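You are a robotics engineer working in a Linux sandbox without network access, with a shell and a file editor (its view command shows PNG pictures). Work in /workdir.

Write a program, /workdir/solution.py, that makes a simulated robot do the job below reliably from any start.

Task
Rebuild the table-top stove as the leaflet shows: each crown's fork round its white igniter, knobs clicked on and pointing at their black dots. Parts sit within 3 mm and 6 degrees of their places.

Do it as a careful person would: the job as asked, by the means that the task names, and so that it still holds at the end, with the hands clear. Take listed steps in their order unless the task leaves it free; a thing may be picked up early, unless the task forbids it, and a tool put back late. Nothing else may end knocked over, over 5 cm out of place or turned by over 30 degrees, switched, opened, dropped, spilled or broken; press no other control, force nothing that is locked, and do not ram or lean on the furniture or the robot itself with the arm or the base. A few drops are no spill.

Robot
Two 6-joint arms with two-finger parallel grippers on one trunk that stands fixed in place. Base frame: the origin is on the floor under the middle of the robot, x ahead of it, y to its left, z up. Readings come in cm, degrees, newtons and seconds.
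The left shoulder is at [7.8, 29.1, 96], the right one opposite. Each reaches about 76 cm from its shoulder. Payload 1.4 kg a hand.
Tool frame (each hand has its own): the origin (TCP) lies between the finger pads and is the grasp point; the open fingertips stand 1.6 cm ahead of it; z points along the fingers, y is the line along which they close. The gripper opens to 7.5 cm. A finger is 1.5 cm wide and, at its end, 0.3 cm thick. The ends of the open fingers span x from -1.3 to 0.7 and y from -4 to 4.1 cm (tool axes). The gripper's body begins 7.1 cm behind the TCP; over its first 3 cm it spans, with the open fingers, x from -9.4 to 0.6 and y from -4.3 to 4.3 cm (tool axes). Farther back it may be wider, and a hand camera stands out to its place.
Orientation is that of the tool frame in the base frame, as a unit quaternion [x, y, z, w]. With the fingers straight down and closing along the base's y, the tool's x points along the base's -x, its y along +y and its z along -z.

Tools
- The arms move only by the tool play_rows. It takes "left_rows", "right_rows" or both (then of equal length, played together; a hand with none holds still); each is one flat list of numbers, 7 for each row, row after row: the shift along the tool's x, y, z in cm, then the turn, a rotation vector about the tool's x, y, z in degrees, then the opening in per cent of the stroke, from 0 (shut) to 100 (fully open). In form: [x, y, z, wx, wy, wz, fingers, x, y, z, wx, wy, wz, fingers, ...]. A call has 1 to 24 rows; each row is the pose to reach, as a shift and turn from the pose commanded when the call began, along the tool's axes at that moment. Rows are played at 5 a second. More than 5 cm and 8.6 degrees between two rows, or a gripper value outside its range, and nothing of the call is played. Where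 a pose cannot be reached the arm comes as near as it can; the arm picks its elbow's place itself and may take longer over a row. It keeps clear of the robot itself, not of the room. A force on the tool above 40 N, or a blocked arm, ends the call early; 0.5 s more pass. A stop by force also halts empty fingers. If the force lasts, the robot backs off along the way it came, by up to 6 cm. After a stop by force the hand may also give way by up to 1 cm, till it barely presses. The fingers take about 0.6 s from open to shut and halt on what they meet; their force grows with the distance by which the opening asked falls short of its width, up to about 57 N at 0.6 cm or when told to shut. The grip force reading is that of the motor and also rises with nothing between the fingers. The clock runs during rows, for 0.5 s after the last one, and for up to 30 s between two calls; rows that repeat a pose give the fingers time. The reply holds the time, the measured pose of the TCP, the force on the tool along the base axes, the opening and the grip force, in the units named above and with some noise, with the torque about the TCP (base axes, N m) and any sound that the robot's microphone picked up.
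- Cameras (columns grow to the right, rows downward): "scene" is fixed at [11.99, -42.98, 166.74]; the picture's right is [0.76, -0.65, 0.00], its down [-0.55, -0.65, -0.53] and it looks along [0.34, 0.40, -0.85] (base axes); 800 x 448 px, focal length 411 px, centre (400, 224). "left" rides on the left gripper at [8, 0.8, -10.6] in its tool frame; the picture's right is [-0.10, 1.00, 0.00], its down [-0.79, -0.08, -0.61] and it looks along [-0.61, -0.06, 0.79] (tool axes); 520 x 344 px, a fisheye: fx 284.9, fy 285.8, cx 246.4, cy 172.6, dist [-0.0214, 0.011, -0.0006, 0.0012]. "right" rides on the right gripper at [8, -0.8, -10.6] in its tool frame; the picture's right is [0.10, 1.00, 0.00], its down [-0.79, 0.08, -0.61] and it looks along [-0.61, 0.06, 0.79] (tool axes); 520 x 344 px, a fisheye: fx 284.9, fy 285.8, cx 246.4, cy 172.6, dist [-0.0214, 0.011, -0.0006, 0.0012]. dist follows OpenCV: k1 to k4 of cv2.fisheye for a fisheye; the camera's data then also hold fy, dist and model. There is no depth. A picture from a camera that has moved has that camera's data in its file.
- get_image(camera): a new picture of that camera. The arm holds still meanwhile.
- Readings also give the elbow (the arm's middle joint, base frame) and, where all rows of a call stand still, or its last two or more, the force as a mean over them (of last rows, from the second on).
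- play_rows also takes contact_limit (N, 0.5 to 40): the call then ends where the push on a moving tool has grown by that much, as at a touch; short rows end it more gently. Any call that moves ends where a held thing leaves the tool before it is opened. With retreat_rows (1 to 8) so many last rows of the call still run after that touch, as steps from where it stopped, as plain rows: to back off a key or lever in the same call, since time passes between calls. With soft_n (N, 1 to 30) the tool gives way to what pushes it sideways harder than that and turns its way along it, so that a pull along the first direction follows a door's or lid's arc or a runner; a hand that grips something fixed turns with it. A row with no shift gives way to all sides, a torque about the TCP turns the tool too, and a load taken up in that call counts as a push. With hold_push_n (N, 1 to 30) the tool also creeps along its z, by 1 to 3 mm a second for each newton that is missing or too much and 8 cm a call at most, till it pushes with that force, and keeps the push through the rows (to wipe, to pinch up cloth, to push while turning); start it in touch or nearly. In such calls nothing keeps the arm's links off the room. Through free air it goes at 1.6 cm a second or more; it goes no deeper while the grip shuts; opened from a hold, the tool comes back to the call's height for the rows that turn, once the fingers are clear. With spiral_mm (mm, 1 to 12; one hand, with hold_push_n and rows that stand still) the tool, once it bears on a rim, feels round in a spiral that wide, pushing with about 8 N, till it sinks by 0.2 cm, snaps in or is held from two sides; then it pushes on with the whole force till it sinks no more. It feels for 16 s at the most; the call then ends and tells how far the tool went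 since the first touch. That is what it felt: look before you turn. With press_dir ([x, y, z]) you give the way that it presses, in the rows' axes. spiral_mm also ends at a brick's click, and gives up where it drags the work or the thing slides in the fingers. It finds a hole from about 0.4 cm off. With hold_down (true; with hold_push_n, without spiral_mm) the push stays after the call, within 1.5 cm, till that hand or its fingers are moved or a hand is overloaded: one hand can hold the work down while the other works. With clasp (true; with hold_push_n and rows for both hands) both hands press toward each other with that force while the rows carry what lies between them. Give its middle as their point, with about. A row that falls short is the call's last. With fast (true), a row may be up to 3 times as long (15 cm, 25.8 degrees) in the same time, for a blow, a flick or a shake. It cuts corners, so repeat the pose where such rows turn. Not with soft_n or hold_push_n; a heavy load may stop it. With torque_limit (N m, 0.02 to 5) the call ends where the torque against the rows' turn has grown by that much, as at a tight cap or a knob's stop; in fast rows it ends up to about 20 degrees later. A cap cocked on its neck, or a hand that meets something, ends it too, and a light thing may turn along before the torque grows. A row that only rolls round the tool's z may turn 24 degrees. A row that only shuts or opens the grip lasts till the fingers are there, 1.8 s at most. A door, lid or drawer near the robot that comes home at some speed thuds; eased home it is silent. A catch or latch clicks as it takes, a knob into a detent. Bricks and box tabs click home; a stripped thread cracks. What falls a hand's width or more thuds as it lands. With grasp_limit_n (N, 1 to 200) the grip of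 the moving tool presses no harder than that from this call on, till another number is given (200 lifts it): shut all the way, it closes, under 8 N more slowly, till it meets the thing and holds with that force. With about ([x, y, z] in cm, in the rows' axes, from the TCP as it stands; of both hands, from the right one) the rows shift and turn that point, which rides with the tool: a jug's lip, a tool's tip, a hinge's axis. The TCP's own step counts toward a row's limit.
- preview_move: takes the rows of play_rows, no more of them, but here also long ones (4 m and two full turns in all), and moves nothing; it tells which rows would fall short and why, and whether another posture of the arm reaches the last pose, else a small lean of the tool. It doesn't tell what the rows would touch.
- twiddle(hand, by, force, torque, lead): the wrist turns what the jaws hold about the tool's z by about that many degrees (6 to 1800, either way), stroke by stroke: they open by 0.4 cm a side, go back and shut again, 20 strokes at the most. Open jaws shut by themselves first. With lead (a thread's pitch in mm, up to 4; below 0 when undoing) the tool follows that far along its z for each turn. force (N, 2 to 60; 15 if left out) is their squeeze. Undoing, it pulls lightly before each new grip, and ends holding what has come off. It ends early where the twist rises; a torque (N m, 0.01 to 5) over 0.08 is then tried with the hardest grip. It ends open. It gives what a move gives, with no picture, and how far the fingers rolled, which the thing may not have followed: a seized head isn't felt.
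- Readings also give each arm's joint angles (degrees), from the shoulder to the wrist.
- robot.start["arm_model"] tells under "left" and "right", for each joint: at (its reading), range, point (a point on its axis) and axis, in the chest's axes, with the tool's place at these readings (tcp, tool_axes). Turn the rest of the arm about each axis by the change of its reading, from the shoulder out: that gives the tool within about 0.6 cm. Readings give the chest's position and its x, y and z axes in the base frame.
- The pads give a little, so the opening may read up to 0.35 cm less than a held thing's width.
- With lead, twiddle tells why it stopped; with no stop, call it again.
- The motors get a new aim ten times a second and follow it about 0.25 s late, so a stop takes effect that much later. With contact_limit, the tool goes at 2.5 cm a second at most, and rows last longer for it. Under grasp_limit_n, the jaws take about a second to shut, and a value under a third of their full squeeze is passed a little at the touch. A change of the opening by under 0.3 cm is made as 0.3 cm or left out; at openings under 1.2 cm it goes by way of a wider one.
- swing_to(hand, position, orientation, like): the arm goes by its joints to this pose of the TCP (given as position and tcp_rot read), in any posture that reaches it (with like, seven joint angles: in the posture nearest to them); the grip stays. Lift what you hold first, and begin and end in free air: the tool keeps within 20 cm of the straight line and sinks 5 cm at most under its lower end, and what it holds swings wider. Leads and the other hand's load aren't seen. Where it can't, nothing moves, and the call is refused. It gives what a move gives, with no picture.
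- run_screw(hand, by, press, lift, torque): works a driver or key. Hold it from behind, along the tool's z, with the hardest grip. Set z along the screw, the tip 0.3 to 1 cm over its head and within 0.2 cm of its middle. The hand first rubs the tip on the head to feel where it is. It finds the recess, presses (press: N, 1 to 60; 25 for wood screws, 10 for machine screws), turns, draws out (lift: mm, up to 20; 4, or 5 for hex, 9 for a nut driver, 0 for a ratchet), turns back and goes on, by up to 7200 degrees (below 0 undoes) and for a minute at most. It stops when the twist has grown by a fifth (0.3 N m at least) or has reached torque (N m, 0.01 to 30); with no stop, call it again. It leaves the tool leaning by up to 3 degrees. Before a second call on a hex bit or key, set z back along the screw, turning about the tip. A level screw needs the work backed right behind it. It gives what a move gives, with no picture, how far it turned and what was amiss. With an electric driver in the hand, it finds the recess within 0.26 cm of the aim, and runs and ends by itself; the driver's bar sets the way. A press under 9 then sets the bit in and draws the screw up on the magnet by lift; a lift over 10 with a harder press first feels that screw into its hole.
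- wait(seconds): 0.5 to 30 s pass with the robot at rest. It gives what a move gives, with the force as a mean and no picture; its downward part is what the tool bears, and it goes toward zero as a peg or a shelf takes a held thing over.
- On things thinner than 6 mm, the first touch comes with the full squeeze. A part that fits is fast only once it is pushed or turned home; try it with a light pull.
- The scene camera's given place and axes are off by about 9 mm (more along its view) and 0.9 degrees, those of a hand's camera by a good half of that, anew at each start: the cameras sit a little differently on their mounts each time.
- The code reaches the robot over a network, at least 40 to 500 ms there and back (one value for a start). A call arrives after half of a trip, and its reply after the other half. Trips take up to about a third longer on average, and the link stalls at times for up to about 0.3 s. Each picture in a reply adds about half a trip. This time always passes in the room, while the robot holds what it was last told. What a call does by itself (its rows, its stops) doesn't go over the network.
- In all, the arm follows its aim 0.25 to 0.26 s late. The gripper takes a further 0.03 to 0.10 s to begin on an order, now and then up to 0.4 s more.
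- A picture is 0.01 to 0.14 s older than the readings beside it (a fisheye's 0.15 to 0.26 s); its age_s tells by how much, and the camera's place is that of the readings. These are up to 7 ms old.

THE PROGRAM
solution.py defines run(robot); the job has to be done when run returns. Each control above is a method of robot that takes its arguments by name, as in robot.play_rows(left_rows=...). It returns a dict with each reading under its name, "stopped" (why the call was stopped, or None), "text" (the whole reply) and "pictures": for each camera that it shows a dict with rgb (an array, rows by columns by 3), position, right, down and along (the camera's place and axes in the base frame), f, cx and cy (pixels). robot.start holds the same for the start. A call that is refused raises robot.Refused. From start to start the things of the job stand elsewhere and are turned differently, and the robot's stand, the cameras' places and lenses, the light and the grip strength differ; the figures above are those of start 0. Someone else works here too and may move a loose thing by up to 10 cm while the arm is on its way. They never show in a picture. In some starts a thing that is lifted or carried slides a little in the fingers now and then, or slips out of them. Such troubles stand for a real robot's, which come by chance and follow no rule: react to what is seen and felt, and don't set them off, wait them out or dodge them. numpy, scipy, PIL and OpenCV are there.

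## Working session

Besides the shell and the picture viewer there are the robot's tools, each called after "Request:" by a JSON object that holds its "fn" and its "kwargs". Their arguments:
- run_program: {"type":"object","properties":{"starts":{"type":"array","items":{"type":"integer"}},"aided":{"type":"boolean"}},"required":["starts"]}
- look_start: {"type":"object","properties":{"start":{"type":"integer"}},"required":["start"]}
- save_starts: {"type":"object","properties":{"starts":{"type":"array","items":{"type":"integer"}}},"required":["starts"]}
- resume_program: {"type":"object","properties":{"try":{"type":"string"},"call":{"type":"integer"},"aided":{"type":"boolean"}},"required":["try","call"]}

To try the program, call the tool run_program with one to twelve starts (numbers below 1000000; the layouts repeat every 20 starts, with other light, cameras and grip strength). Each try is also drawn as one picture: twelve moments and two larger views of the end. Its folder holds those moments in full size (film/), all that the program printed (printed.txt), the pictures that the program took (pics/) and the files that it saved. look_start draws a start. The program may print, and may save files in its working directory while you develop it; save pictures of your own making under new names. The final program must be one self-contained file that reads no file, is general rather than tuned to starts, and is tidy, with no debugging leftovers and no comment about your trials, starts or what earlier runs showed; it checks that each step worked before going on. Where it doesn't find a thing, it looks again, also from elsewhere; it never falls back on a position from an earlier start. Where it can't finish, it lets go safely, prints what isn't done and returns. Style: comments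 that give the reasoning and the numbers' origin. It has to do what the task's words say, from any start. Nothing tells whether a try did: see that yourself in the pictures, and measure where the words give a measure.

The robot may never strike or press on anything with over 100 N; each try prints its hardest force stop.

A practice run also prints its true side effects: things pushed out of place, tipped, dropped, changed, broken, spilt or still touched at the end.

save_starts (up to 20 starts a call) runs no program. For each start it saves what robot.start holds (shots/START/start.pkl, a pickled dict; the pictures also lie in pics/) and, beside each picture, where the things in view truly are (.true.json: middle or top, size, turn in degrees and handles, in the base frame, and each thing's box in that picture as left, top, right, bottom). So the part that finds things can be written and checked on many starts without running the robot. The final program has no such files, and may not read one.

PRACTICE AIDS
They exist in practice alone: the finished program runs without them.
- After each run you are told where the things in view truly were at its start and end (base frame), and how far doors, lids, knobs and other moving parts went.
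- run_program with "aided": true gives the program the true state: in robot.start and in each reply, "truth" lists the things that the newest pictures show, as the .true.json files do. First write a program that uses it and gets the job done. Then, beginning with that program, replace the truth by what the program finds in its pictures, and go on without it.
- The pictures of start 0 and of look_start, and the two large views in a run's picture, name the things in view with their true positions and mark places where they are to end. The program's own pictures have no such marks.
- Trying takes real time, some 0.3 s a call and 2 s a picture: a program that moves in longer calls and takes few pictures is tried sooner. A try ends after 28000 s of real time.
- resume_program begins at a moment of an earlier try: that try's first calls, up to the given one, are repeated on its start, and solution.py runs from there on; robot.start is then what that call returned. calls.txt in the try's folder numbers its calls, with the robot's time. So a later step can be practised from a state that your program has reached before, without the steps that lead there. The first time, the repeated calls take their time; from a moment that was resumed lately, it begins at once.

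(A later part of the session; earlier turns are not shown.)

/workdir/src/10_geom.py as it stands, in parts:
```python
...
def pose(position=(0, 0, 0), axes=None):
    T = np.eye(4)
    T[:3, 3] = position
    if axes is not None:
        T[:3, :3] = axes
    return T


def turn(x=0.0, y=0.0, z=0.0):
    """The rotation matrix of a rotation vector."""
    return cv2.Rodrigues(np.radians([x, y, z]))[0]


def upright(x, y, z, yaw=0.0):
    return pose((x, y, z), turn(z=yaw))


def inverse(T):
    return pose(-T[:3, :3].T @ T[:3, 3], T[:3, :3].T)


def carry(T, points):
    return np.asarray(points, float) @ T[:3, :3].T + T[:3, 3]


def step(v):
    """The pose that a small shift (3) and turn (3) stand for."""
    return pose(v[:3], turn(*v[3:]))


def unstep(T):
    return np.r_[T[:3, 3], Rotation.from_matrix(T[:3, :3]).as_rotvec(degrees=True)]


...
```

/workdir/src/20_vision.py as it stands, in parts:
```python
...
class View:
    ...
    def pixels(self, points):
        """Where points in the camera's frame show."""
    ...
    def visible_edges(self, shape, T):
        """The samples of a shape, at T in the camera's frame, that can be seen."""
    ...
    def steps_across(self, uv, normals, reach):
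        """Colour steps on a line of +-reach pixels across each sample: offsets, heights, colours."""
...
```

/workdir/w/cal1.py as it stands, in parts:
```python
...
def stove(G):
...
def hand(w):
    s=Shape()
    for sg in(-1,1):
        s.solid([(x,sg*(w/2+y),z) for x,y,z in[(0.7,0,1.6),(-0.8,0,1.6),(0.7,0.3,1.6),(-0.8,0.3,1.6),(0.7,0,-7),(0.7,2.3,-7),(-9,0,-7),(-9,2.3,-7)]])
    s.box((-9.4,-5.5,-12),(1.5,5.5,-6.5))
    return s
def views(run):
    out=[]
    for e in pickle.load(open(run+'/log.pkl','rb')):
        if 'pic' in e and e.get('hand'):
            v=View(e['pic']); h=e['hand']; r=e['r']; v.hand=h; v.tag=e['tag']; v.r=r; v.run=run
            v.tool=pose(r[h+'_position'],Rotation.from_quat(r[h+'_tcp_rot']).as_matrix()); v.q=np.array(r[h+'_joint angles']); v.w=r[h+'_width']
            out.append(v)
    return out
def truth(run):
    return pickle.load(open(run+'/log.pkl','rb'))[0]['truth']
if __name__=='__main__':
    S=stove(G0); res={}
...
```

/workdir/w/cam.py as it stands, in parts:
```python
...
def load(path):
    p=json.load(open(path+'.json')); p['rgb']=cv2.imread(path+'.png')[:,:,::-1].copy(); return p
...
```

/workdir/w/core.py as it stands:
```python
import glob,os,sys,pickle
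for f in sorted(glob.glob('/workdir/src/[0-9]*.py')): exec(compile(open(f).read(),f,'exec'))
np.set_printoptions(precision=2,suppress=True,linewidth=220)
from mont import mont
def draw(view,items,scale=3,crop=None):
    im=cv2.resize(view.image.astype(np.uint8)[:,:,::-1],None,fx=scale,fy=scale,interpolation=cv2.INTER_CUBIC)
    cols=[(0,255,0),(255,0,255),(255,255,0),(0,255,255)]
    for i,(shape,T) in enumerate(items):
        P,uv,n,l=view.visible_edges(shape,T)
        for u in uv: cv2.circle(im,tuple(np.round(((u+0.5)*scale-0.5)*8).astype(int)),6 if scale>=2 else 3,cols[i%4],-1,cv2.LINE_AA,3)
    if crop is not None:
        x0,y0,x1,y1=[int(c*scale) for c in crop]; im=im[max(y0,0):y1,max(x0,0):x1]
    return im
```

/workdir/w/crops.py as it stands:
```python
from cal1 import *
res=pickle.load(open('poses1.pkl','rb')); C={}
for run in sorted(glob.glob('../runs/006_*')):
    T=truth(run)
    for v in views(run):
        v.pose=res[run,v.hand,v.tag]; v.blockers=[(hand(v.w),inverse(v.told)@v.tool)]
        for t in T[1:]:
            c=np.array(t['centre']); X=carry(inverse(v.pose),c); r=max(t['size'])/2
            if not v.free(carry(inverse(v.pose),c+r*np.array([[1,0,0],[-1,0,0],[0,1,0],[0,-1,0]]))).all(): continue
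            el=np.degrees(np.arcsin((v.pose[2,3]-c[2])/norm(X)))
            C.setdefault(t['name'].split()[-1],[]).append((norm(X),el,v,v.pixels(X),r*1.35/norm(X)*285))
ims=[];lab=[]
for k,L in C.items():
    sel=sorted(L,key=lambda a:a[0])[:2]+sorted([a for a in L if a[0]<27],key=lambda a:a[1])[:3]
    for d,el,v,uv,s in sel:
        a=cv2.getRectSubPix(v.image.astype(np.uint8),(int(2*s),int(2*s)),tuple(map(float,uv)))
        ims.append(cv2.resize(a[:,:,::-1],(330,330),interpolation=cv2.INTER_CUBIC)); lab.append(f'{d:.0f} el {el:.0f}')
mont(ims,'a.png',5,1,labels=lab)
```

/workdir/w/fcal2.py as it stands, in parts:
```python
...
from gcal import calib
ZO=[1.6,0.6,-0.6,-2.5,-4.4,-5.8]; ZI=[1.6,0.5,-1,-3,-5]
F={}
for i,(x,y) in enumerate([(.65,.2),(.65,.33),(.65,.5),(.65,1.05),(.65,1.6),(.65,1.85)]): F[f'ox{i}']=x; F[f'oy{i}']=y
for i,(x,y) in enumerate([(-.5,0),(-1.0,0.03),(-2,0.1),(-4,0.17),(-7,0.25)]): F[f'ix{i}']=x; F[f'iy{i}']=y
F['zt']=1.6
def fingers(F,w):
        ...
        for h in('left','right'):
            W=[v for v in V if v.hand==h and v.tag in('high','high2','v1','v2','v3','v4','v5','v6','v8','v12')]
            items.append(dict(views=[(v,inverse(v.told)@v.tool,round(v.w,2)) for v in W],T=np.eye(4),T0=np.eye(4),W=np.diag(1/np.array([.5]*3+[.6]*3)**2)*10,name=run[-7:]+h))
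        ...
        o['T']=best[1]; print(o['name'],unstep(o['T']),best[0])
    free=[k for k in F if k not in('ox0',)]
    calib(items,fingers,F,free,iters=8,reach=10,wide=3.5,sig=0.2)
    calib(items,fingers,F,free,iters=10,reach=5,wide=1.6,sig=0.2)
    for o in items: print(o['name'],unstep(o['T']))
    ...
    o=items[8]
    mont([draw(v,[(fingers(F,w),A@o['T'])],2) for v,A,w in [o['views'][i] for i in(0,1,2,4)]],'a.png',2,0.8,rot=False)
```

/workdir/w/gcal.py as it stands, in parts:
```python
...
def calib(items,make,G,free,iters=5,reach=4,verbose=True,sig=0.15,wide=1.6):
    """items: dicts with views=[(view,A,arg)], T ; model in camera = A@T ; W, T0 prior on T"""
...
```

View /workdir/w/a.png

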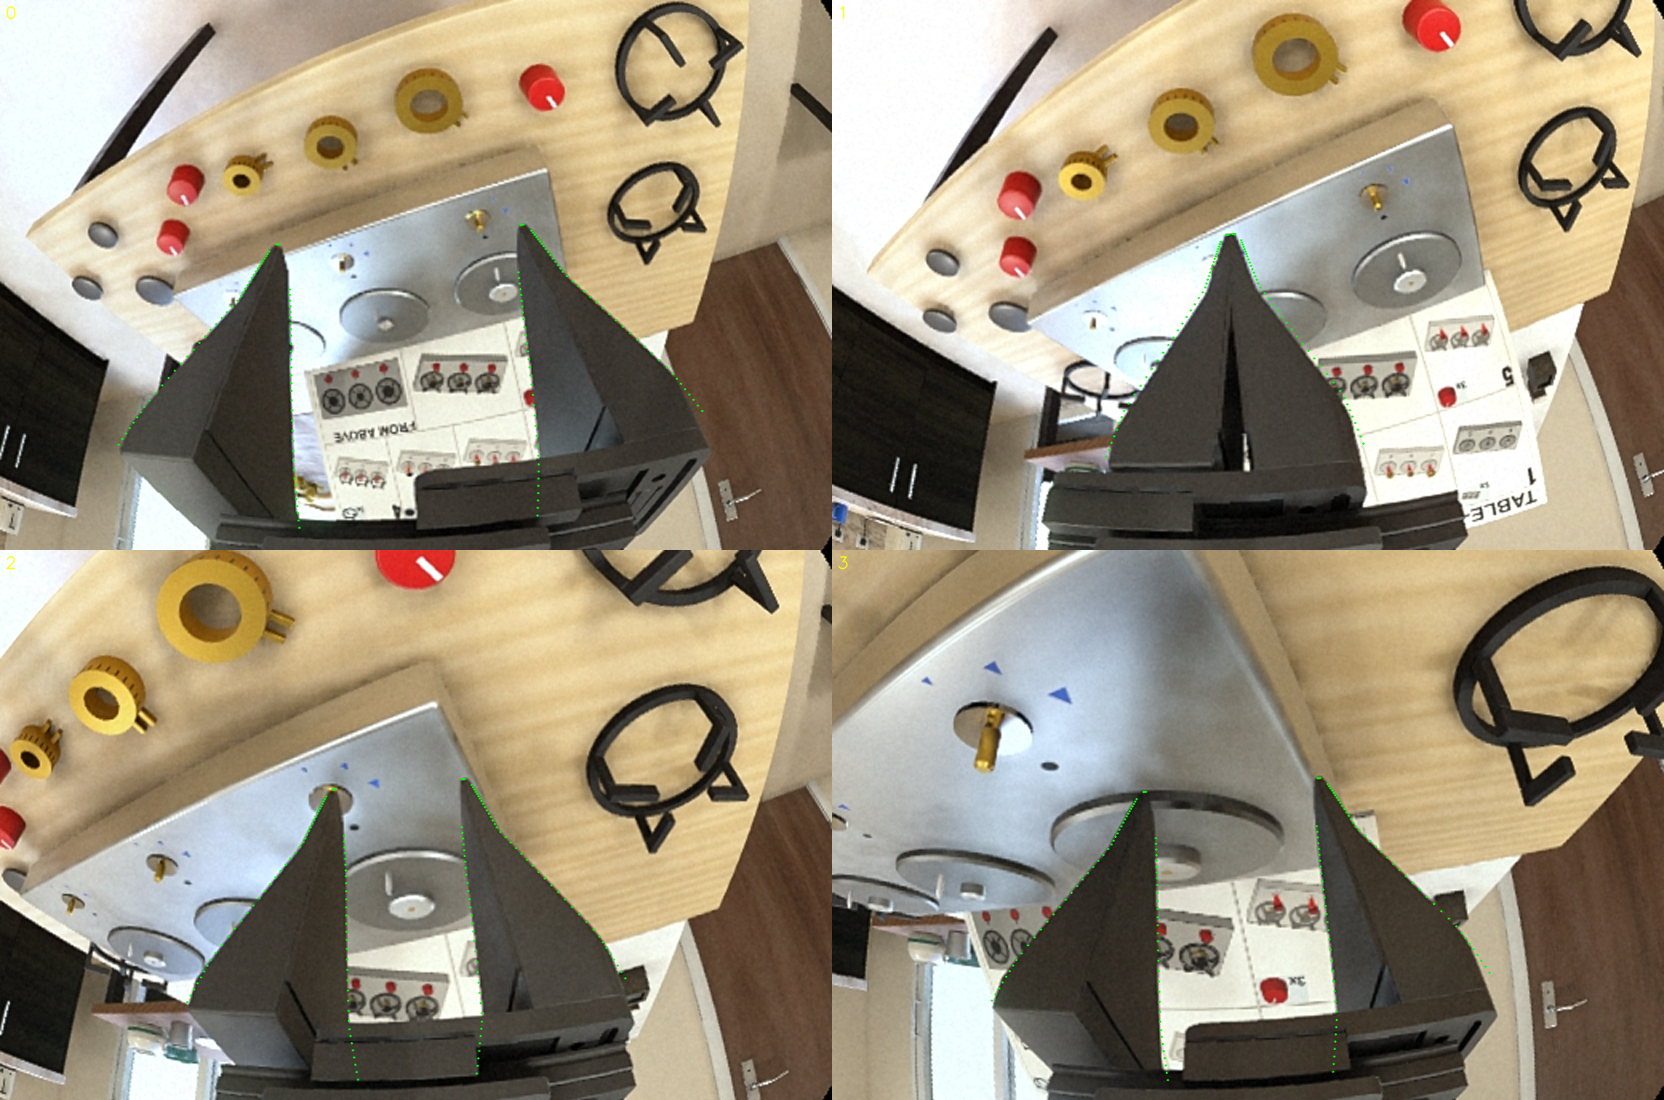

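```bash
cd /workdir/w && python3 - <<'E'
import re
s=open('fcal2.py').read()
s=s.replace("ZO=[1.6,0.6,-0.6,-2.5,-4.4,-5.8]; ZI=[1.6,0.5,-1,-3,-5]","ZO=[1.6,0.4,-0.7,-2.5,-4.3,-5.6]; ZI=[1.6,0.5,-0.8,-2.2]")
s=s.replace("[(.65,.2),(.65,.33),(.65,.5),(.65,1.05),(.65,1.6),(.65,1.85)]","[(.65,.28),(.65,.5),(.65,.7),(.65,1.4),(.65,2.15),(.65,2.35)]")
s=s.replace("[(-.5,0),(-1.0,0.03),(-2,0.1),(-4,0.17),(-7,0.25)]","[(-.8,0),(-1.8,0.0),(-3.1,0.1),(-4.4,0.2)]")
s=s.replace("('high','high2','v1','v2','v3','v4','v5','v6','v8','v12')","('high','v1','v2','v3','v4','v5','v7','v8','v12')")
s=s.replace("not in('ox0',)","not in('ox0','zt')").replace("(0,1,2,4)","(0,1,2,3)").replace("iters=10,reach=5","iters=24,reach=5")
open('fcal2.py','w').write(s)
E
time python3 fcal2.py
```

```text
_start1left [ 0.12 -0.06  0.54  0.16 -0.88  0.29] 872.7425949851504
_start1right [ 0.35  0.23 -0.02 -0.2   0.15 -0.5 ] 831.3596837934526
start13left [ 0.43 -0.11 -0.52  0.79  0.3   0.16] 841.3958948808986
start13right [ 0.43 -0.41 -0.37 -0.03  0.14 -0.25] 841.9071249229222
_start2left [-0.68 -0.17  0.2   0.46 -1.03  0.39] 867.2815599198503
_start2right [ 0.22 -0.41 -0.51  0.36 -0.34  0.62] 787.9400143207018
_start4left [-0.73 -0.19  0.25 -0.09 -0.38  0.14] 774.7370234251056
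_start4right [-0.42  0.43  0.42 -0.08  0.41 -0.38] 831.4676891986942
_start7left [-0.16  0.25 -0.66  0.16 -0.59  0.23] 858.5529229476588
_start7right [-0.21  0.34 -1.57 -0.56 -0.91 -0.39] 744.8979583678679
_start9left [-0.07 -0.16 -1.12  0.18 -0.56  0.04] 873.1733927698825
_start9right [ 0.04  0.12 -0.83  0.27 -0.97 -0.05] 792.5922366887839
3 oy0=0.183 ox1=0.459 oy1=0.577 ox2=0.508 oy2=0.748 ox3=0.519 oy3=1.467 ox4=0.408 oy4=2.359 ox5=0.678 oy5=2.393 ix0=-1.078 iy0=0.027 ix1=-1.642 iy1=-0.053 ix2=-3.115 iy2=0.063 ix3=-4.150 iy3=0.095
7 oy0=0.214 ox1=0.493 oy1=0.540 ox2=0.463 oy2=0.746 ox3=0.496 oy3=1.439 ox4=0.405 oy4=2.301 ox5=0.753 oy5=2.337 ix0=-0.749 iy0=-0.003 ix1=-1.776 iy1=-0.000 ix2=-3.010 iy2=0.088 ix3=-4.282 iy3=0.175
i0-1: sup 0.83 b -0.02 sd 0.43 rms 0.50 | i01: sup 0.79 b -0.03 sd 0.42 rms 0.50 | i1-1: sup 0.85 b -0.03 sd 0.40 rms 0.46 | i11: sup 0.83 b -0.04 sd 0.44 rms 0.50 | i2-1: sup 0.82 b -0.07 sd 0.42 rms 0.50 | i21: sup 0.80 b -0.06 sd 0.43 rms 0.51 | o0-1: sup 0.86 b 0.06 sd 0.45 rms 0.48 | o01: sup 0.83 b 0.04 sd 0.48 rms 0.52 | o1-1: sup 0.86 b 0.00 sd 0.44 rms 0.47 | o11: sup 0.82 b 0.08 sd 0.51 rms 0.53 | o2-1: sup 0.82 b 0.08 sd 0.47 rms 0.53 | o21: sup 0.78 b -0.02 sd 0.54 rms 0.59 | o3-1: sup 0.78 b 0.08 sd 0.51 rms 0.58 | o31: sup 0.73 b -0.05 sd 0.59 rms 0.68 | o4-1: sup 0.64 b -0.04 sd 0.48 rms 0.76 | o41: sup 0.64 b 0.04 sd 0.52 rms 0.75 | t-1: sup 0.78 b -0.03 sd 0.66 rms 0.68 | t1: sup 0.80 b 0.09 sd 0.67 rms 0.68
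11 oy0=0.214 ox1=0.489 oy1=0.539 ox2=0.461 oy2=0.748 ox3=0.480 oy3=1.455 ox4=0.387 oy4=2.322 ox5=0.716 oy5=2.350 ix0=-0.741 iy0=-0.010 ix1=-1.749 iy1=-0.012 ix2=-3.041 iy2=0.085 ix3=-4.276 iy3=0.162
23 oy0=0.217 ox1=0.502 oy1=0.537 ox2=0.467 oy2=0.745 ox3=0.509 oy3=1.428 ox4=0.431 oy4=2.274 ox5=0.762 oy5=2.344 ix0=-0.743 iy0=-0.001 ix1=-1.766 iy1=0.000 ix2=-2.992 iy2=0.087 ix3=-4.269 iy3=0.175
i0-1: sup 0.83 b -0.03 sd 0.42 rms 0.50 | i01: sup 0.79 b -0.03 sd 0.43 rms 0.50 | i1-1: sup 0.85 b -0.02 sd 0.40 rms 0.46 | i11: sup 0.83 b -0.04 sd 0.44 rms 0.49 | i2-1: sup 0.82 b -0.06 sd 0.42 rms 0.50 | i21: sup 0.81 b -0.07 sd 0.44 rms 0.51 | o0-1: sup 0.86 b 0.06 sd 0.45 rms 0.48 | o01: sup 0.83 b 0.03 sd 0.48 rms 0.52 | o1-1: sup 0.86 b -0.00 sd 0.44 rms 0.47 | o11: sup 0.82 b 0.08 sd 0.52 rms 0.54 | o2-1: sup 0.82 b 0.08 sd 0.47 rms 0.53 | o21: sup 0.78 b -0.02 sd 0.54 rms 0.59 | o3-1: sup 0.79 b 0.04 sd 0.50 rms 0.57 | o31: sup 0.74 b -0.01 sd 0.60 rms 0.67 | o4-1: sup 0.64 b -0.04 sd 0.48 rms 0.75 | o41: sup 0.63 b 0.04 sd 0.52 rms 0.76 | t-1: sup 0.78 b -0.03 sd 0.66 rms 0.67 | t1: sup 0.80 b 0.09 sd 0.67 rms 0.68
_start1left [ 0.15 -0.08  0.78 -0.11 -0.32  0.06]
_start1right [ 0.46  0.26  0.09  0.17  0.34 -0.03]
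start13left [ 0.48 -0.14 -0.36  0.65  0.51  0.14]
start13right [ 0.5  -0.4  -0.23  0.1   0.44 -0.34]
_start2left [-0.62 -0.19  0.38  0.19 -0.42 -0.05]
_start2right [ 0.29 -0.41 -0.37  0.41 -0.37  0.71]
_start4left [-0.67 -0.21  0.41 -0.42 -0.05 -0.57]
_start4right [-0.33  0.44  0.55  0.26  0.77  0.02]
_start7left [-0.12  0.24 -0.5   0.02 -0.26  0.2 ]
_start7right [-0.15  0.36 -1.45 -0.12 -0.36 -0.55]
_start9left [ 0.01 -0.17 -0.95 -0.15 -0.   -0.37]
_start9right [ 0.12  0.13 -0.64  0.43 -0.27  0.03]
real	0m16.171s
user	0m16.022s
sys	0m0.332s
```

```bash
cd /workdir/w && cat > ical.py <<'E'
from cal1 import *
G,Ts=pickle.load(open('g3.pkl','rb')); S=stove(G); print({k:round(v,3) for k,v in G.items()})
for run in sorted(glob.glob('../runs/006_*')):
    V=views(run)
    for h in('left','right'):
        W=[v for v in V if v.hand==h and (run,h,v.tag) in Ts]
        for v in W:
            v.blockers=[(hand(v.w+-0.6),inverse(v.told)@v.tool),(hand(v.w+0.6),inverse(v.told)@v.tool)]; v.T=Ts[run,h,v.tag]; v.f0=v.focal.copy(); v.c0=v.centre.copy()
        th=np.zeros(3)
        for it in range(6):
            Hs=np.eye(3)*1e-3; gs=np.zeros(3); keep=[]
            for v in W:
                v.focal=v.f0*(1+th[0]/100); v.centre=v.c0+th[1:]
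                P,uv,n,l=v.visible_edges(S,v.T)
                Jp=np.stack([((v.pixels(carry(v.T@step(d),P))-uv)*n).sum(1)/1e-3 for d in np.eye(6)*1e-3],1)
                Jg=np.c_[((uv-v.centre)*n).sum(1)/100,n]
                off,hh,c=v.steps_across(uv,n,4); w=hh**2/(hh**2+25)
                near=w*np.exp(-0.5*(off/1.0)**2); tot=near.sum(1)+0.25; sure=near.sum(1)/tot; r=(near*off).sum(1)/(near.sum(1)+1e-9)
                sure=sure*np.array([0.1 if x[:3] in('rim','top','foo') else 1 for x in l])
                A=(Jp.T*sure)@Jp+np.eye(6)*1e-2; B=(Jp.T*sure)@Jg; a=(Jp.T*sure)@r; Ai=np.linalg.inv(A)
                Hs+=(Jg.T*sure)@Jg-B.T@Ai@B; gs+=(Jg.T*sure)@r-B.T@Ai@a; keep.append((v,Ai,B,a))
            d=np.linalg.solve(Hs,gs); th+=d
            for v,Ai,B,a in keep: v.T=v.T@step(Ai@(a-B@d))
        print(run[-7:],h,len(W),th,np.sqrt(np.diag(np.linalg.inv(Hs)))*0.7)
E
python3 ical.py
```

```text
{'hx': np.float64(10.851), 'hy': np.float64(21.428), 'bev': np.float64(0.195), 'H': np.float64(3.831), 'pitch': 14.0, 'bx': np.float64(3.077), 'pr': np.float64(5.328), 'pz1': np.float64(0.368), 'pr2': np.float64(5.095), 'pz2': np.float64(0.574), 'bL': np.float64(1.535), 'bM': np.float64(0.833), 'bR': np.float64(1.194), 'bz1': np.float64(1.206), 'bch': 0.12, 'bz2': 1.35, 'jr': np.float64(0.223), 'iL': np.float64(3.544), 'iM': np.float64(2.605), 'iR': np.float64(3.039), 'ir': np.float64(0.197), 'dx': np.float64(-4.926), 'dr': np.float64(0.244), 'sx': np.float64(-7.527), 'wr': np.float64(1.194), 'wz': np.float64(0.173), 'sr': np.float64(0.273), 'sz': np.float64(1.356)}
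_start1 left 10 [-0.2  -2.11 -0.06] [0.08 1.13 0.41]
_start1 right 10 [0.   1.92 0.15] [0.07 0.79 0.29]
start13 left 10 [-0.03 -0.26 -0.04] [0.07 0.81 0.29]
start13 right 10 [0.23 3.86 1.39] [0.08 1.1  0.4 ]
_start2 left 10 [ 0.01 -0.36  0.49] [0.07 0.89 0.32]
_start2 right 10 [0.07 1.55 0.61] [0.07 0.97 0.35]
_start4 left 10 [ 0.06 -0.21  0.29] [0.08 0.95 0.34]
_start4 right 10 [0.02 1.19 1.13] [0.07 0.93 0.36]
_start7 left 10 [ 0.2  -2.49 -0.01] [0.07 1.35 0.4 ]
_start7 right 10 [0.12 0.54 0.87] [0.08 0.99 0.32]
_start9 left 10 [ 0.22 -5.18 -1.71] [0.11 1.93 0.54]
_start9 right 10 [ 0.11 -0.86  0.43] [0.07 0.85 0.29]
```

```bash
cd /workdir/w && cat > acal.py <<'E'
from cal1 import *
from scipy.optimize import least_squares
G,Ts=pickle.load(open('g3.pkl','rb')); F,M=pickle.load(open('f2.pkl','rb'))
DOWN=np.diag([-1.,1,-1])
def frames(sg,q):
    T=upright(6,30*sg,96,-sg*q[0]); out=[T]
    for p,r in(((2,0,0),(0,q[1],0)),((0,0,26.4),(0,q[2],0)),((-6,0,24.5),(0,q[3]-180,0)),((0,0,-7.4),(sg*(q[4]-90),0,0)),((0,0,0),(0,0,sg*q[5]))):
        T=T@pose(p,turn(*r)); out.append(T)
    return out+[T@pose((-4.4,0,-16.63),DOWN)]
AX=[2,1,1,1,0,2]
def grav(sg,q):
    Fr=frames(sg,q); m=[(1,carry(Fr[1],(0,0,13)),1.3),(2,carry(Fr[2],(-5,0,12)),1.0),(3,carry(Fr[3],(0,0,-5)),0.4),(5,carry(Fr[6],(-3.5,0,-11)),0.8)]
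    s=[-sg,1,1,1,sg,sg]
    return np.array([sum(np.cross(c-Fr[j][:3,3],(0,0,-9.8*w))@Fr[j][:3,AX[j]]*s[j] for k,c,w in m if k>=j)/100 for j in range(6)])
D=[]
for run in sorted(glob.glob('../runs/006_*')):
    V=views(run); t=truth(run)[0]
    for h,sg in(('left',1),('right',-1)):
        W=[v for v in V if v.hand==h and (run,h,v.tag) in Ts]; mount=inverse(W[0].told)@W[0].tool@M[run[-7:]+h]
        prev={v.tag:V[V.index(v)-1] for v in W}
        rows=[]
        for v in W:
            q=np.delete(v.q,2); 
            rows.append(dict(q=q,g=grav(sg,q),stove=inverse(mount)@Ts[run,h,v.tag],tool=v.tool,tag=v.tag,dq=q-np.delete(prev[v.tag].q,2)))
        D.append(dict(name=run[-7:]+h,sg=sg,rows=rows,S=t))
if __name__=='__main__':
    print('fk check',np.abs([unstep(inverse(frames(d['sg'],r['q'])[-1])@r['tool']) for d in D for r in d['rows']]).max(0))
    def res(d,off,gl,mt,verbose=False):
        S=upright(*d['S']['centre'][:2],gl[0],d['S']['yaw']+90); out=[]
        for r in d['rows']:
            T=r['tool']@inverse(frames(d['sg'],r['q'])[-1])@frames(d['sg'],r['q']+off+gl[1:7]*r['g']+gl[7:13]*np.sign(r['dq']))[-1]@step(mt)
            out.append(unstep(inverse(T)@S@inverse(r['stove'])))
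        return np.array(out)
    sd=np.array([.1,.1,.1,.3,.3,.3])
    for name,sg,sm in(('offsets',[1]+[1e-4]*12,1e-3),('+grav',[1]*7+[1e-4]*6,1e-3),('+back',[1]*13,1e-3),('+mount',[1]*13,0.4)):
        sg=np.array(sg)
        def f(x):
            gl=x[:13]*sg+np.r_[78.6,np.zeros(12)]
            return np.concatenate([np.r_[(res(d,x[13+12*i:19+12*i],gl,x[19+12*i:25+12*i]*sm)/sd).ravel(),x[13+12*i:19+12*i]/3,x[19+12*i:25+12*i]] for i,d in enumerate(D)]+[x[:13]])
        n=[len(d['rows'])*6+12 for d in D]; sp=np.zeros((sum(n)+13,13+12*len(D))); sp[:,:13]=1; k=0
        for i,m in enumerate(n): sp[k:k+m,13+12*i:25+12*i]=1; k+=m
        x=least_squares(f,np.zeros(13+12*len(D)),jac_sparsity=sp,max_nfev=8,x_scale='jac',diff_step=None).x
        gl=x[:13]*sg+np.r_[78.6,np.zeros(12)]
        Rr=np.vstack([res(d,x[13+12*i:19+12*i],gl,x[19+12*i:25+12*i]*sm) for i,d in enumerate(D)])
        print(name,'gl',gl,'rms',Rr.std(0))
        if name in('+back','+mount'):
            for i,d in enumerate(D): print('  ',d['name'],x[13+12*i:19+12*i],x[19+12*i:25+12*i]*sm,res(d,x[13+12*i:19+12*i],gl,x[19+12*i:25+12*i]*sm).std(0))
E
time python3 acal.py
```

```text
fk check [0.09 0.06 0.07 0.14 0.15 0.14]
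offsets gl [78.59  0.   -0.    0.    0.    0.    0.   -0.   -0.   -0.   -0.    0.   -0.  ] rms [0.37 0.38 0.25 0.57 1.02 0.36]
+grav gl [78.64  0.   -0.01  0.03  0.67  0.37 -0.01 -0.   -0.   -0.   -0.    0.   -0.  ] rms [0.36 0.38 0.25 0.59 0.99 0.36]
+back gl [78.63  0.   -0.01  0.03  0.56  0.98 -0.01 -0.07 -0.03 -0.02 -0.07 -0.04 -0.04] rms [0.36 0.37 0.25 0.58 0.98 0.36]
   _start1left [ 0.86 -0.53  0.09 -0.78  1.56  2.62] [ 0. -0. -0. -0. -0. -0.] [0.11 0.14 0.16 0.48 0.58 0.31]
   _start1right [0.17 0.08 0.06 0.4  1.2  0.13] [-0.  0. -0.  0.  0. -0.] [0.07 0.14 0.09 0.23 0.14 0.14]
   start13left [-0.09 -0.41  0.2  -0.47  0.03  0.48] [ 0.  0. -0.  0. -0. -0.] [0.09 0.06 0.1  0.19 0.13 0.12]
   start13right [-0.07  0.05  0.2  -0.66 -0.26 -0.19] [ 0. -0. -0. -0. -0. -0.] [0.33 0.16 0.5  0.19 1.05 0.64]
   _start2left [-0.47 -0.13  0.08  0.23 -1.   -0.9 ] [ 0.  0. -0.  0. -0.  0.] [0.13 0.09 0.07 0.13 0.32 0.11]
   _start2right [ 0.23 -0.06  0.08  0.23  1.59  2.68] [ 0.  0. -0.  0. -0.  0.] [0.07 0.06 0.08 0.17 0.28 0.1 ]
   _start4left [ 0.25 -0.48  0.21 -0.41  0.7   0.82] [ 0. -0. -0. -0. -0. -0.] [0.1  0.08 0.1  0.24 0.21 0.14]
   _start4right [ 0.56 -0.28  0.03 -0.55  0.46 -4.57] [ 0. -0. -0.  0. -0. -0.] [0.09 0.07 0.09 0.2  0.28 0.1 ]
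   _start7left [-0.38  0.05  0.36  0.78  0.9   1.24] [ 0.  0.  0.  0. -0. -0.] [1.   0.7  0.29 0.97 1.66 0.58]
   _start7right [-0.31  0.46  0.03 -0.07 -0.63 -0.3 ] [-0.  0.  0. -0.  0. -0.] [0.4  0.98 0.54 0.61 1.74 0.56]
   _start9left [ 0.84 -0.54  0.   -0.82  2.26  3.47] [ 0. -0. -0. -0. -0. -0.] [0.23 0.2  0.13 0.6  0.79 0.3 ]
   _start9right [-0.   -0.26  0.09 -0.07 -0.32 -0.71] [ 0. -0. -0. -0. -0. -0.] [0.13 0.08 0.1  0.29 0.34 0.21]
+mount gl [78.62  0.   -0.    0.01  0.79  2.55 -0.02 -0.13 -0.01 -0.   -0.05 -0.07 -0.06] rms [0.32 0.35 0.25 0.43 0.84 0.35]
   _start1left [ 0.53 -0.3  -0.06 -0.86  1.    1.6 ] [ 0.28 -0.32 -0.26 -1.09 -1.43 -0.82] [0.09 0.15 0.16 0.51 0.63 0.29]
   _start1right [0.07 0.11 0.06 0.36 0.97 0.04] [-0.07  0.09 -0.08  0.5  -0.09 -0.01] [0.05 0.12 0.09 0.23 0.21 0.14]
   start13left [-0.04 -0.18  0.07 -0.48  0.1   0.34] [ 0.15  0.05 -0.19  0.25 -0.97 -0.22] [0.07 0.07 0.09 0.2  0.16 0.13]
   start13right [-0.12  0.12  0.22 -0.56 -0.14 -0.12] [-0.02  0.06 -0.08 -0.29 -0.88 -0.11] [0.3  0.12 0.5  0.2  1.03 0.67]
   _start2left [-0.35  0.06 -0.01 -0.04 -0.84 -0.56] [ 0.07  0.16 -0.2   0.48 -0.02  0.27] [0.1  0.08 0.06 0.16 0.39 0.1 ]
   _start2right [0.05 0.03 0.02 0.17 1.19 1.7 ] [ 0.04  0.22 -0.12  0.84 -0.36  0.9 ] [0.05 0.05 0.07 0.19 0.35 0.12]
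   _start4left [ 0.1  -0.23  0.04 -0.5   0.4   0.48] [ 0.24 -0.09 -0.24 -0.41 -1.1  -0.24] [0.08 0.11 0.1  0.22 0.22 0.15]
   _start4right [ 0.41 -0.12 -0.1  -0.61  0.19 -3.12] [ 0.16 -0.08 -0.14  0.29 -0.75 -1.76] [0.06 0.06 0.08 0.17 0.26 0.11]
   _start7left [ 0.13 -0.33  0.09  1.19  1.01  1.  ] [ 0.15  0.46  0.39  0.02 -0.06 -0.81] [0.95 0.68 0.29 0.92 1.63 0.61]
   _start7right [-0.61  0.49  0.13 -0.24 -0.53 -0.29] [-0.14  0.34 -0.1  -0.29  0.38 -0.35] [0.36 0.95 0.54 0.64 1.72 0.57]
   _start9left [ 0.47 -0.21 -0.13 -1.01  1.57  2.15] [ 0.28 -0.39 -0.36 -1.37 -1.44 -1.11] [0.17 0.22 0.15 0.58 0.85 0.31]
   _start9right [-0.06 -0.06 -0.06 -0.3  -0.41 -0.5 ] [ 0.22 -0.06 -0.23 -0.07 -0.62 -0.27] [0.09 0.09 0.08 0.26 0.33 0.19]
real	0m19.391s
user	0m19.282s
sys	0m0.252s
```

```bash
cd /workdir/w && cat > gam.py <<'E'
from fcal2 import *
F0,M=pickle.load(open('f2.pkl','rb'))
VV={run:views(run) for run in sorted(glob.glob('../runs/006_*'))}
for V in VV.values():
    for v in V: v.raw=v.image.copy()
for gam in(0.6,1,1.5,2.2):
    items=[]
    for run,V in VV.items():
        for h in('left','right'):
            W=[v for v in V if v.hand==h and v.tag in('high','v1','v2','v3','v4','v5','v7','v8','v12')]
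            for v in W: v.image=(v.raw/255)**gam*255
            items.append(dict(views=[(v,inverse(v.told)@v.tool,round(v.w,2)) for v in W],T=M[run[-7:]+h],T0=np.eye(4),W=np.diag(1/np.array([.5]*3+[.6]*3)**2)*10,name=run[-7:]+h))
    print('gamma',gam); F=dict(F0)
    calib(items,fingers,F,[k for k in F if k not in('ox0','zt')],iters=6,reach=4,sig=0.2)
    print(np.array([unstep(o['T'])[2] for o in items]))
E
python3 gam.py | cut -c1-420; python3 -c "
from cal1 import *
print([v.w for v in views('../runs/006_start7')])"
```

```text
gamma 0.6
2 oy0=0.210 ox1=0.502 oy1=0.527 ox2=0.476 oy2=0.734 ox3=0.500 oy3=1.435 ox4=0.424 oy4=2.286 ox5=0.738 oy5=2.341 ix0=-0.736 iy0=-0.003 ix1=-1.729 iy1=-0.008 ix2=-3.022 iy2=0.092 ix3=-4.247 iy3=0.167
5 oy0=0.209 ox1=0.500 oy1=0.530 ox2=0.471 oy2=0.736 ox3=0.503 oy3=1.429 ox4=0.429 oy4=2.274 ox5=0.763 oy5=2.324 ix0=-0.756 iy0=0.002 ix1=-1.767 iy1=0.003 ix2=-3.001 iy2=0.092 ix3=-4.288 iy3=0.182
i0-1: sup 0.83 b -0.03 sd 0.44 rms 0.52 | i01: sup 0.79 b -0.03 sd 0.43 rms 0.51 | i1-1: sup 0.85 b -0.03 sd 0.41 rms 0.47 | i11: sup 0.83 b -0.05 sd 0.44 rms 0.50 | i2-1: sup 0.82 b -0.08 sd 0.44 rms 0.53 | i21: sup 0.80 b -0.09 sd 0.45 rms 0.53 | o0-1: sup 0.86 b 0.08 sd 0.46 rms 0.49 | o01: sup 0.82 b 0.05 sd 0.51 rms 0.55 | o1-1: sup 0.86 b 0.01 sd 0.44 rms 0.48 | o11: sup 0.81 b 0.08 sd 0.53 rms 0.55 | o2-1: sup
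[ 0.76  0.07 -0.38 -0.25  0.33 -0.38  0.38  0.53 -0.52 -1.47 -0.97 -0.66]
gamma 1
2 oy0=0.217 ox1=0.498 oy1=0.537 ox2=0.468 oy2=0.746 ox3=0.491 oy3=1.448 ox4=0.405 oy4=2.306 ox5=0.728 oy5=2.353 ix0=-0.727 iy0=-0.009 ix1=-1.733 iy1=-0.012 ix2=-3.023 iy2=0.084 ix3=-4.255 iy3=0.161
5 oy0=0.215 ox1=0.496 oy1=0.539 ox2=0.464 oy2=0.745 ox3=0.501 oy3=1.435 ox4=0.417 oy4=2.287 ox5=0.757 oy5=2.337 ix0=-0.750 iy0=-0.002 ix1=-1.772 iy1=-0.000 ix2=-3.007 iy2=0.088 ix3=-4.281 iy3=0.175
i0-1: sup 0.83 b -0.02 sd 0.43 rms 0.51 | i01: sup 0.79 b -0.03 sd 0.43 rms 0.51 | i1-1: sup 0.85 b -0.03 sd 0.40 rms 0.47 | i11: sup 0.83 b -0.04 sd 0.44 rms 0.50 | i2-1: sup 0.82 b -0.06 sd 0.42 rms 0.51 | i21: sup 0.80 b -0.07 sd 0.44 rms 0.52 | o0-1: sup 0.86 b 0.06 sd 0.45 rms 0.48 | o01: sup 0.83 b 0.04 sd 0.50 rms 0.53 | o1-1: sup 0.86 b -0.00 sd 0.44 rms 0.48 | o11: sup 0.82 b 0.08 sd 0.52 rms 0.54 | o2-1: su
[ 0.78  0.08 -0.37 -0.24  0.37 -0.38  0.4   0.54 -0.51 -1.46 -0.96 -0.64]
gamma 1.5
2 oy0=0.223 ox1=0.486 oy1=0.552 ox2=0.456 oy2=0.759 ox3=0.480 oy3=1.462 ox4=0.388 oy4=2.323 ox5=0.713 oy5=2.366 ix0=-0.733 iy0=-0.015 ix1=-1.743 iy1=-0.018 ix2=-3.035 iy2=0.076 ix3=-4.266 iy3=0.153
5 oy0=0.220 ox1=0.488 oy1=0.550 ox2=0.458 oy2=0.754 ox3=0.497 oy3=1.440 ox4=0.404 oy4=2.300 ox5=0.747 oy5=2.350 ix0=-0.754 iy0=-0.007 ix1=-1.783 iy1=-0.004 ix2=-3.018 iy2=0.083 ix3=-4.283 iy3=0.169
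i0-1: sup 0.82 b -0.01 sd 0.42 rms 0.50 | i01: sup 0.77 b -0.02 sd 0.43 rms 0.51 | i1-1: sup 0.83 b -0.01 sd 0.40 rms 0.46 | i11: sup 0.82 b -0.02 sd 0.44 rms 0.50 | i2-1: sup 0.81 b -0.05 sd 0.41 rms 0.51 | i21: sup 0.80 b -0.05 sd 0.43 rms 0.51 | o0-1: sup 0.85 b 0.04 sd 0.44 rms 0.48 | o01: sup 0.83 b 0.02 sd 0.48 rms 0.52 | o1-1: sup 0.85 b -0.01 sd 0.44 rms 0.48 | o11: sup 0.82 b 0.07 sd 0.51 rms 0.53 | o2-1: su
[ 0.78  0.08 -0.36 -0.23  0.4  -0.38  0.42  0.55 -0.51 -1.45 -0.95 -0.63]
gamma 2.2
2 oy0=0.229 ox1=0.477 oy1=0.564 ox2=0.449 oy2=0.768 ox3=0.477 oy3=1.467 ox4=0.374 oy4=2.337 ox5=0.704 oy5=2.376 ix0=-0.738 iy0=-0.022 ix1=-1.749 iy1=-0.026 ix2=-3.042 iy2=0.067 ix3=-4.273 iy3=0.144
5 oy0=0.227 ox1=0.482 oy1=0.560 ox2=0.453 oy2=0.762 ox3=0.496 oy3=1.443 ox4=0.394 oy4=2.311 ox5=0.739 oy5=2.362 ix0=-0.759 iy0=-0.013 ix1=-1.797 iy1=-0.009 ix2=-3.025 iy2=0.076 ix3=-4.290 iy3=0.162
i0-1: sup 0.79 b -0.01 sd 0.42 rms 0.50 | i01: sup 0.72 b -0.01 sd 0.43 rms 0.51 | i1-1: sup 0.80 b 0.00 sd 0.40 rms 0.46 | i11: sup 0.78 b -0.01 sd 0.44 rms 0.50 | i2-1: sup 0.78 b -0.03 sd 0.40 rms 0.51 | i21: sup 0.77 b -0.03 sd 0.43 rms 0.52 | o0-1: sup 0.82 b 0.02 sd 0.44 rms 0.48 | o01: sup 0.79 b 0.01 sd 0.47 rms 0.51 | o1-1: sup 0.82 b -0.02 sd 0.44 rms 0.49 | o11: sup 0.79 b 0.06 sd 0.50 rms 0.53 | o2-1: sup
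[ 0.79  0.09 -0.36 -0.22  0.43 -0.37  0.45  0.56 -0.5  -1.44 -0.95 -0.61]
[7.5, 0.0, 3.8, 3.4, 5.21, 3.7, 3.4, 0.61, 7.5, 7.5, 7.5, 7.5, 7.5, 7.5, 7.5, 7.5, 7.5, 7.5, 0.0, 3.8, 3.4, 5.21, 3.7, 3.38, 0.59, 7.5, 7.5, 7.5, 7.5, 7.5, 7.5, 7.5, 7.5, 7.5]
```

View /workdir/w/m10.png

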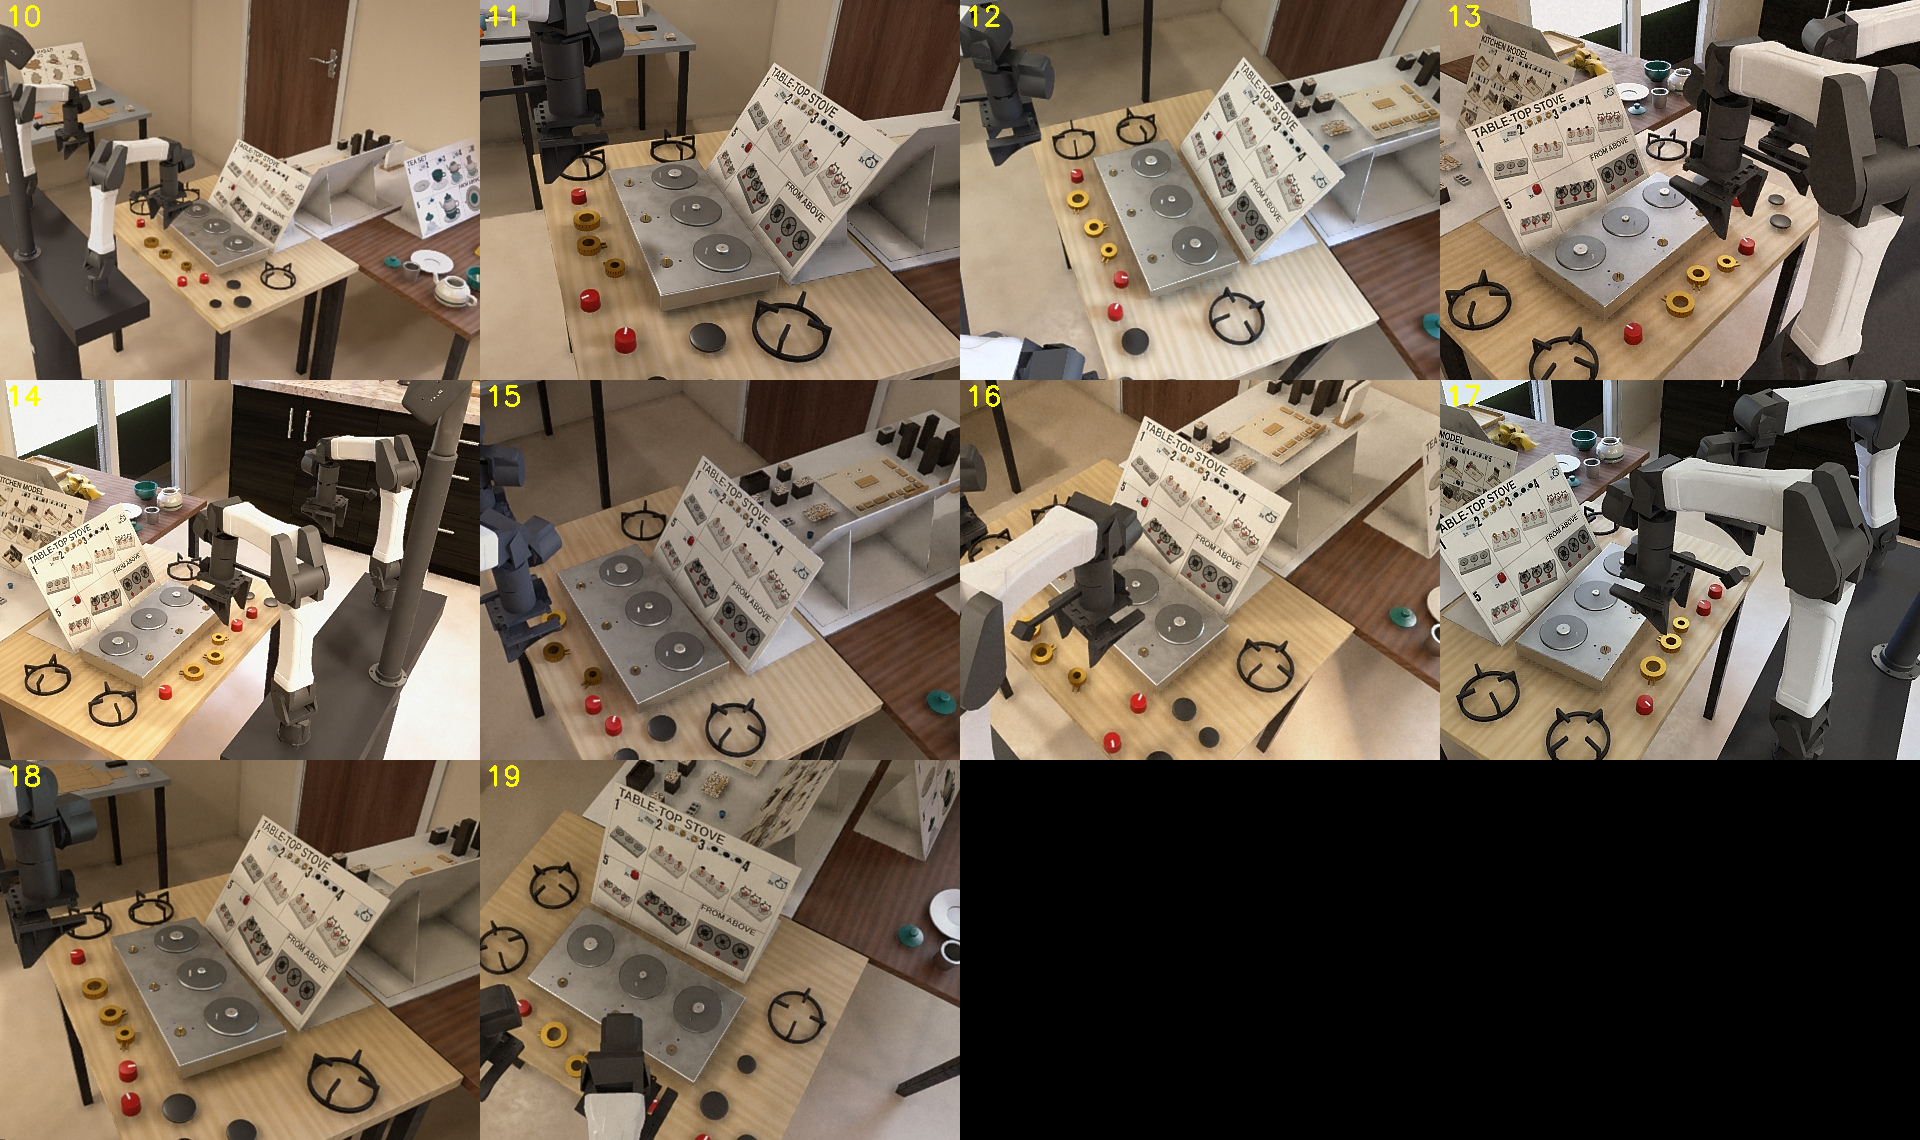

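```bash
cd /workdir/w && cat > jit.py <<'E'
from fcal2 import *
F,M=pickle.load(open('f2.pkl','rb'))
for run in sorted(glob.glob('../runs/006_*'))[2:5]:
    V=views(run)
    for h in('left','right'):
        out=[]
        for v in [v for v in V if v.hand==h and v.w>2]:
            T=inverse(v.told)@v.tool@M[run[-7:]+h]; S=fingers(F,v.w)
            P,uv,n,l=v.visible_edges(S,T)
            Jw=((v.pixels(carry(T,P+np.c_[0*P[:,0],np.sign(P[:,1])*5e-4,0*P[:,0]]))-uv)*n).sum(1)/1e-3/10
            J=np.c_[n,Jw]; off,hh,c=v.steps_across(uv,n,3); w=hh**2/(hh**2+25); x=np.zeros(3)
            for it in range(5):
                near=w*np.exp(-0.5*((off-(J@x)[:,None])/0.8)**2); sure=near.sum(1)/(near.sum(1)+.25); r=(near*off).sum(1)/(near.sum(1)+1e-9)
                x=np.linalg.solve((J.T*sure)@J,(J.T*sure)@r)
            out.append(np.r_[v.w,x,np.sqrt(np.average((r-J@x)**2,weights=sure))])
        print(run[-7:],h); print(np.array(out).T)
E
python3 jit.py
```

```text
_start2 left
[[ 7.5   3.8   3.4   5.2   3.7   3.4   7.5   7.5   7.5   7.5   7.5   7.5   7.5   7.5   7.5 ]
 [-0.01 -0.12  0.25 -0.25 -0.14 -0.12  0.54 -0.12 -0.29  1.46  0.86  0.06 -0.42 -0.66  0.12]
 [ 0.43  0.2  -0.32  0.23  0.35 -0.07 -0.3   0.25  0.47 -1.04  2.01  0.08  0.1   0.33  0.12]
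 [-0.01  0.12  0.23  0.15  0.13  0.12  0.22 -0.26  0.25  0.17 -0.42 -0.03  0.19  0.43  0.07]
 [ 0.32  0.34  0.31  0.32  0.41  0.39  0.34  0.33  0.36  0.34  0.3   0.32  0.41  0.27  0.37]]
_start2 right
[[ 7.5   3.8   3.4   5.2   3.7   3.4   7.46  7.46  7.46  7.46  7.46  7.46  7.46  7.46  7.46]
 [ 0.04  0.56 -0.58  0.26  0.2   0.51 -1.46 -0.   -0.37 -1.75  1.84  0.03 -0.05 -0.26 -0.41]
 [-0.85  0.24 -0.53  0.67  2.17  0.78  0.29 -0.94  0.92 -0.01 -0.25 -0.41 -0.24  1.51 -0.41]
 [-0.08 -0.01 -0.04 -0.21 -0.02  0.06 -0.21 -0.09 -0.2  -0.17 -0.19 -0.16 -0.01 -0.17  0.07]
 [ 0.29  0.33  0.33  0.35  0.35  0.29  0.32  0.24  0.27  0.29  0.27  0.25  0.29  0.26  0.29]]
_start4 left
[[ 7.5   3.8   3.4   5.2   3.7   3.4   7.5   7.5   7.5   7.5   7.5   7.5   7.5   7.5   7.5 ]
 [-0.14 -0.13  0.74 -0.48 -0.94 -0.67  0.68  0.15 -0.35  1.91 -1.7   0.49  0.03 -0.42  0.28]
 [-0.12 -0.21  0.16  0.64  1.48  0.04 -0.43 -0.38  0.4   0.6   1.82 -0.06 -0.42  0.99  0.32]
 [-0.15  0.17  0.09  0.17  0.13  0.26 -0.19 -0.18  0.12 -0.18 -0.41 -0.04  0.17  0.29  0.02]
 [ 0.41  0.31  0.36  0.34  0.39  0.42  0.37  0.28  0.31  0.34  0.3   0.23  0.32  0.25  0.3 ]]
_start4 right
[[ 7.5   3.8   3.4   5.2   3.7   3.4   7.48  7.48  7.48  7.48  7.48  7.48  7.48  7.48  7.48]
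 [ 0.48 -0.05 -0.45 -0.18  0.26  0.23 -0.53  0.2  -0.65 -1.24 -0.7   0.02  0.13 -0.5   0.36]
 [-0.14 -0.41 -0.2   0.34  1.49  0.26 -0.7  -1.03  1.21 -1.22  1.76 -0.37  0.43  0.72 -0.56]
 [-0.12 -0.21  0.01 -0.31 -0.05 -0.17  0.18 -0.19 -0.47  0.28 -0.26 -0.07 -0.4  -0.39 -0.08]
 [ 0.32  0.33  0.29  0.33  0.3   0.36  0.37  0.25  0.3   0.26  0.29  0.25  0.29  0.31  0.31]]
_start7 left
[[ 7.5   3.8   3.4   5.21  3.7   3.4   7.5   7.5   7.5   7.5   7.5   7.5   7.5   7.5   7.5 ]
 [ 0.16  0.24 -0.12 -0.28  0.67  0.2  -1.15  0.33 -0.05 -1.06  0.79 -0.05  0.48  0.11  0.36]
 [ 0.31  0.2   0.   -0.52 -0.97  0.12  0.08  1.06 -1.12  0.97 -2.18  0.81 -0.32 -0.82 -0.03]
 [ 0.27  0.12  0.16 -0.07  0.19  0.16 -0.02  0.03  0.39  0.69  0.73  0.01  0.11  0.28  0.14]
 [ 0.29  0.28  0.3   0.31  0.34  0.3   0.34  0.33  0.3   0.58  0.3   0.24  0.33  0.32  0.39]]
_start7 right
[[ 7.5   3.8   3.4   5.21  3.7   3.38  7.5   7.5   7.5   7.5   7.5   7.5   7.5   7.5   7.5 ]
 [-0.4  -0.35  0.3  -0.55 -0.73  0.17  1.1   0.55  0.25 -0.13 -0.64  0.27 -0.42 -0.08  0.02]
 [ 0.82  0.02  0.41 -0.1   0.24 -0.47  0.36 -0.52 -0.39 -1.42 -1.29  0.28 -0.12  0.03 -0.04]
 [ 0.09  0.17 -0.   -0.1   0.05  0.12  0.01  0.28 -0.07 -2.05  0.5   0.01 -0.02 -0.15  0.19]
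 [ 0.3   0.33  0.38  0.37  0.38  0.34  0.35  0.32  0.35  0.45  0.28  0.32  0.32  0.34  0.32]]
```

```bash
cd /workdir/w && python3 crops.py
```

```text
(no output)
```

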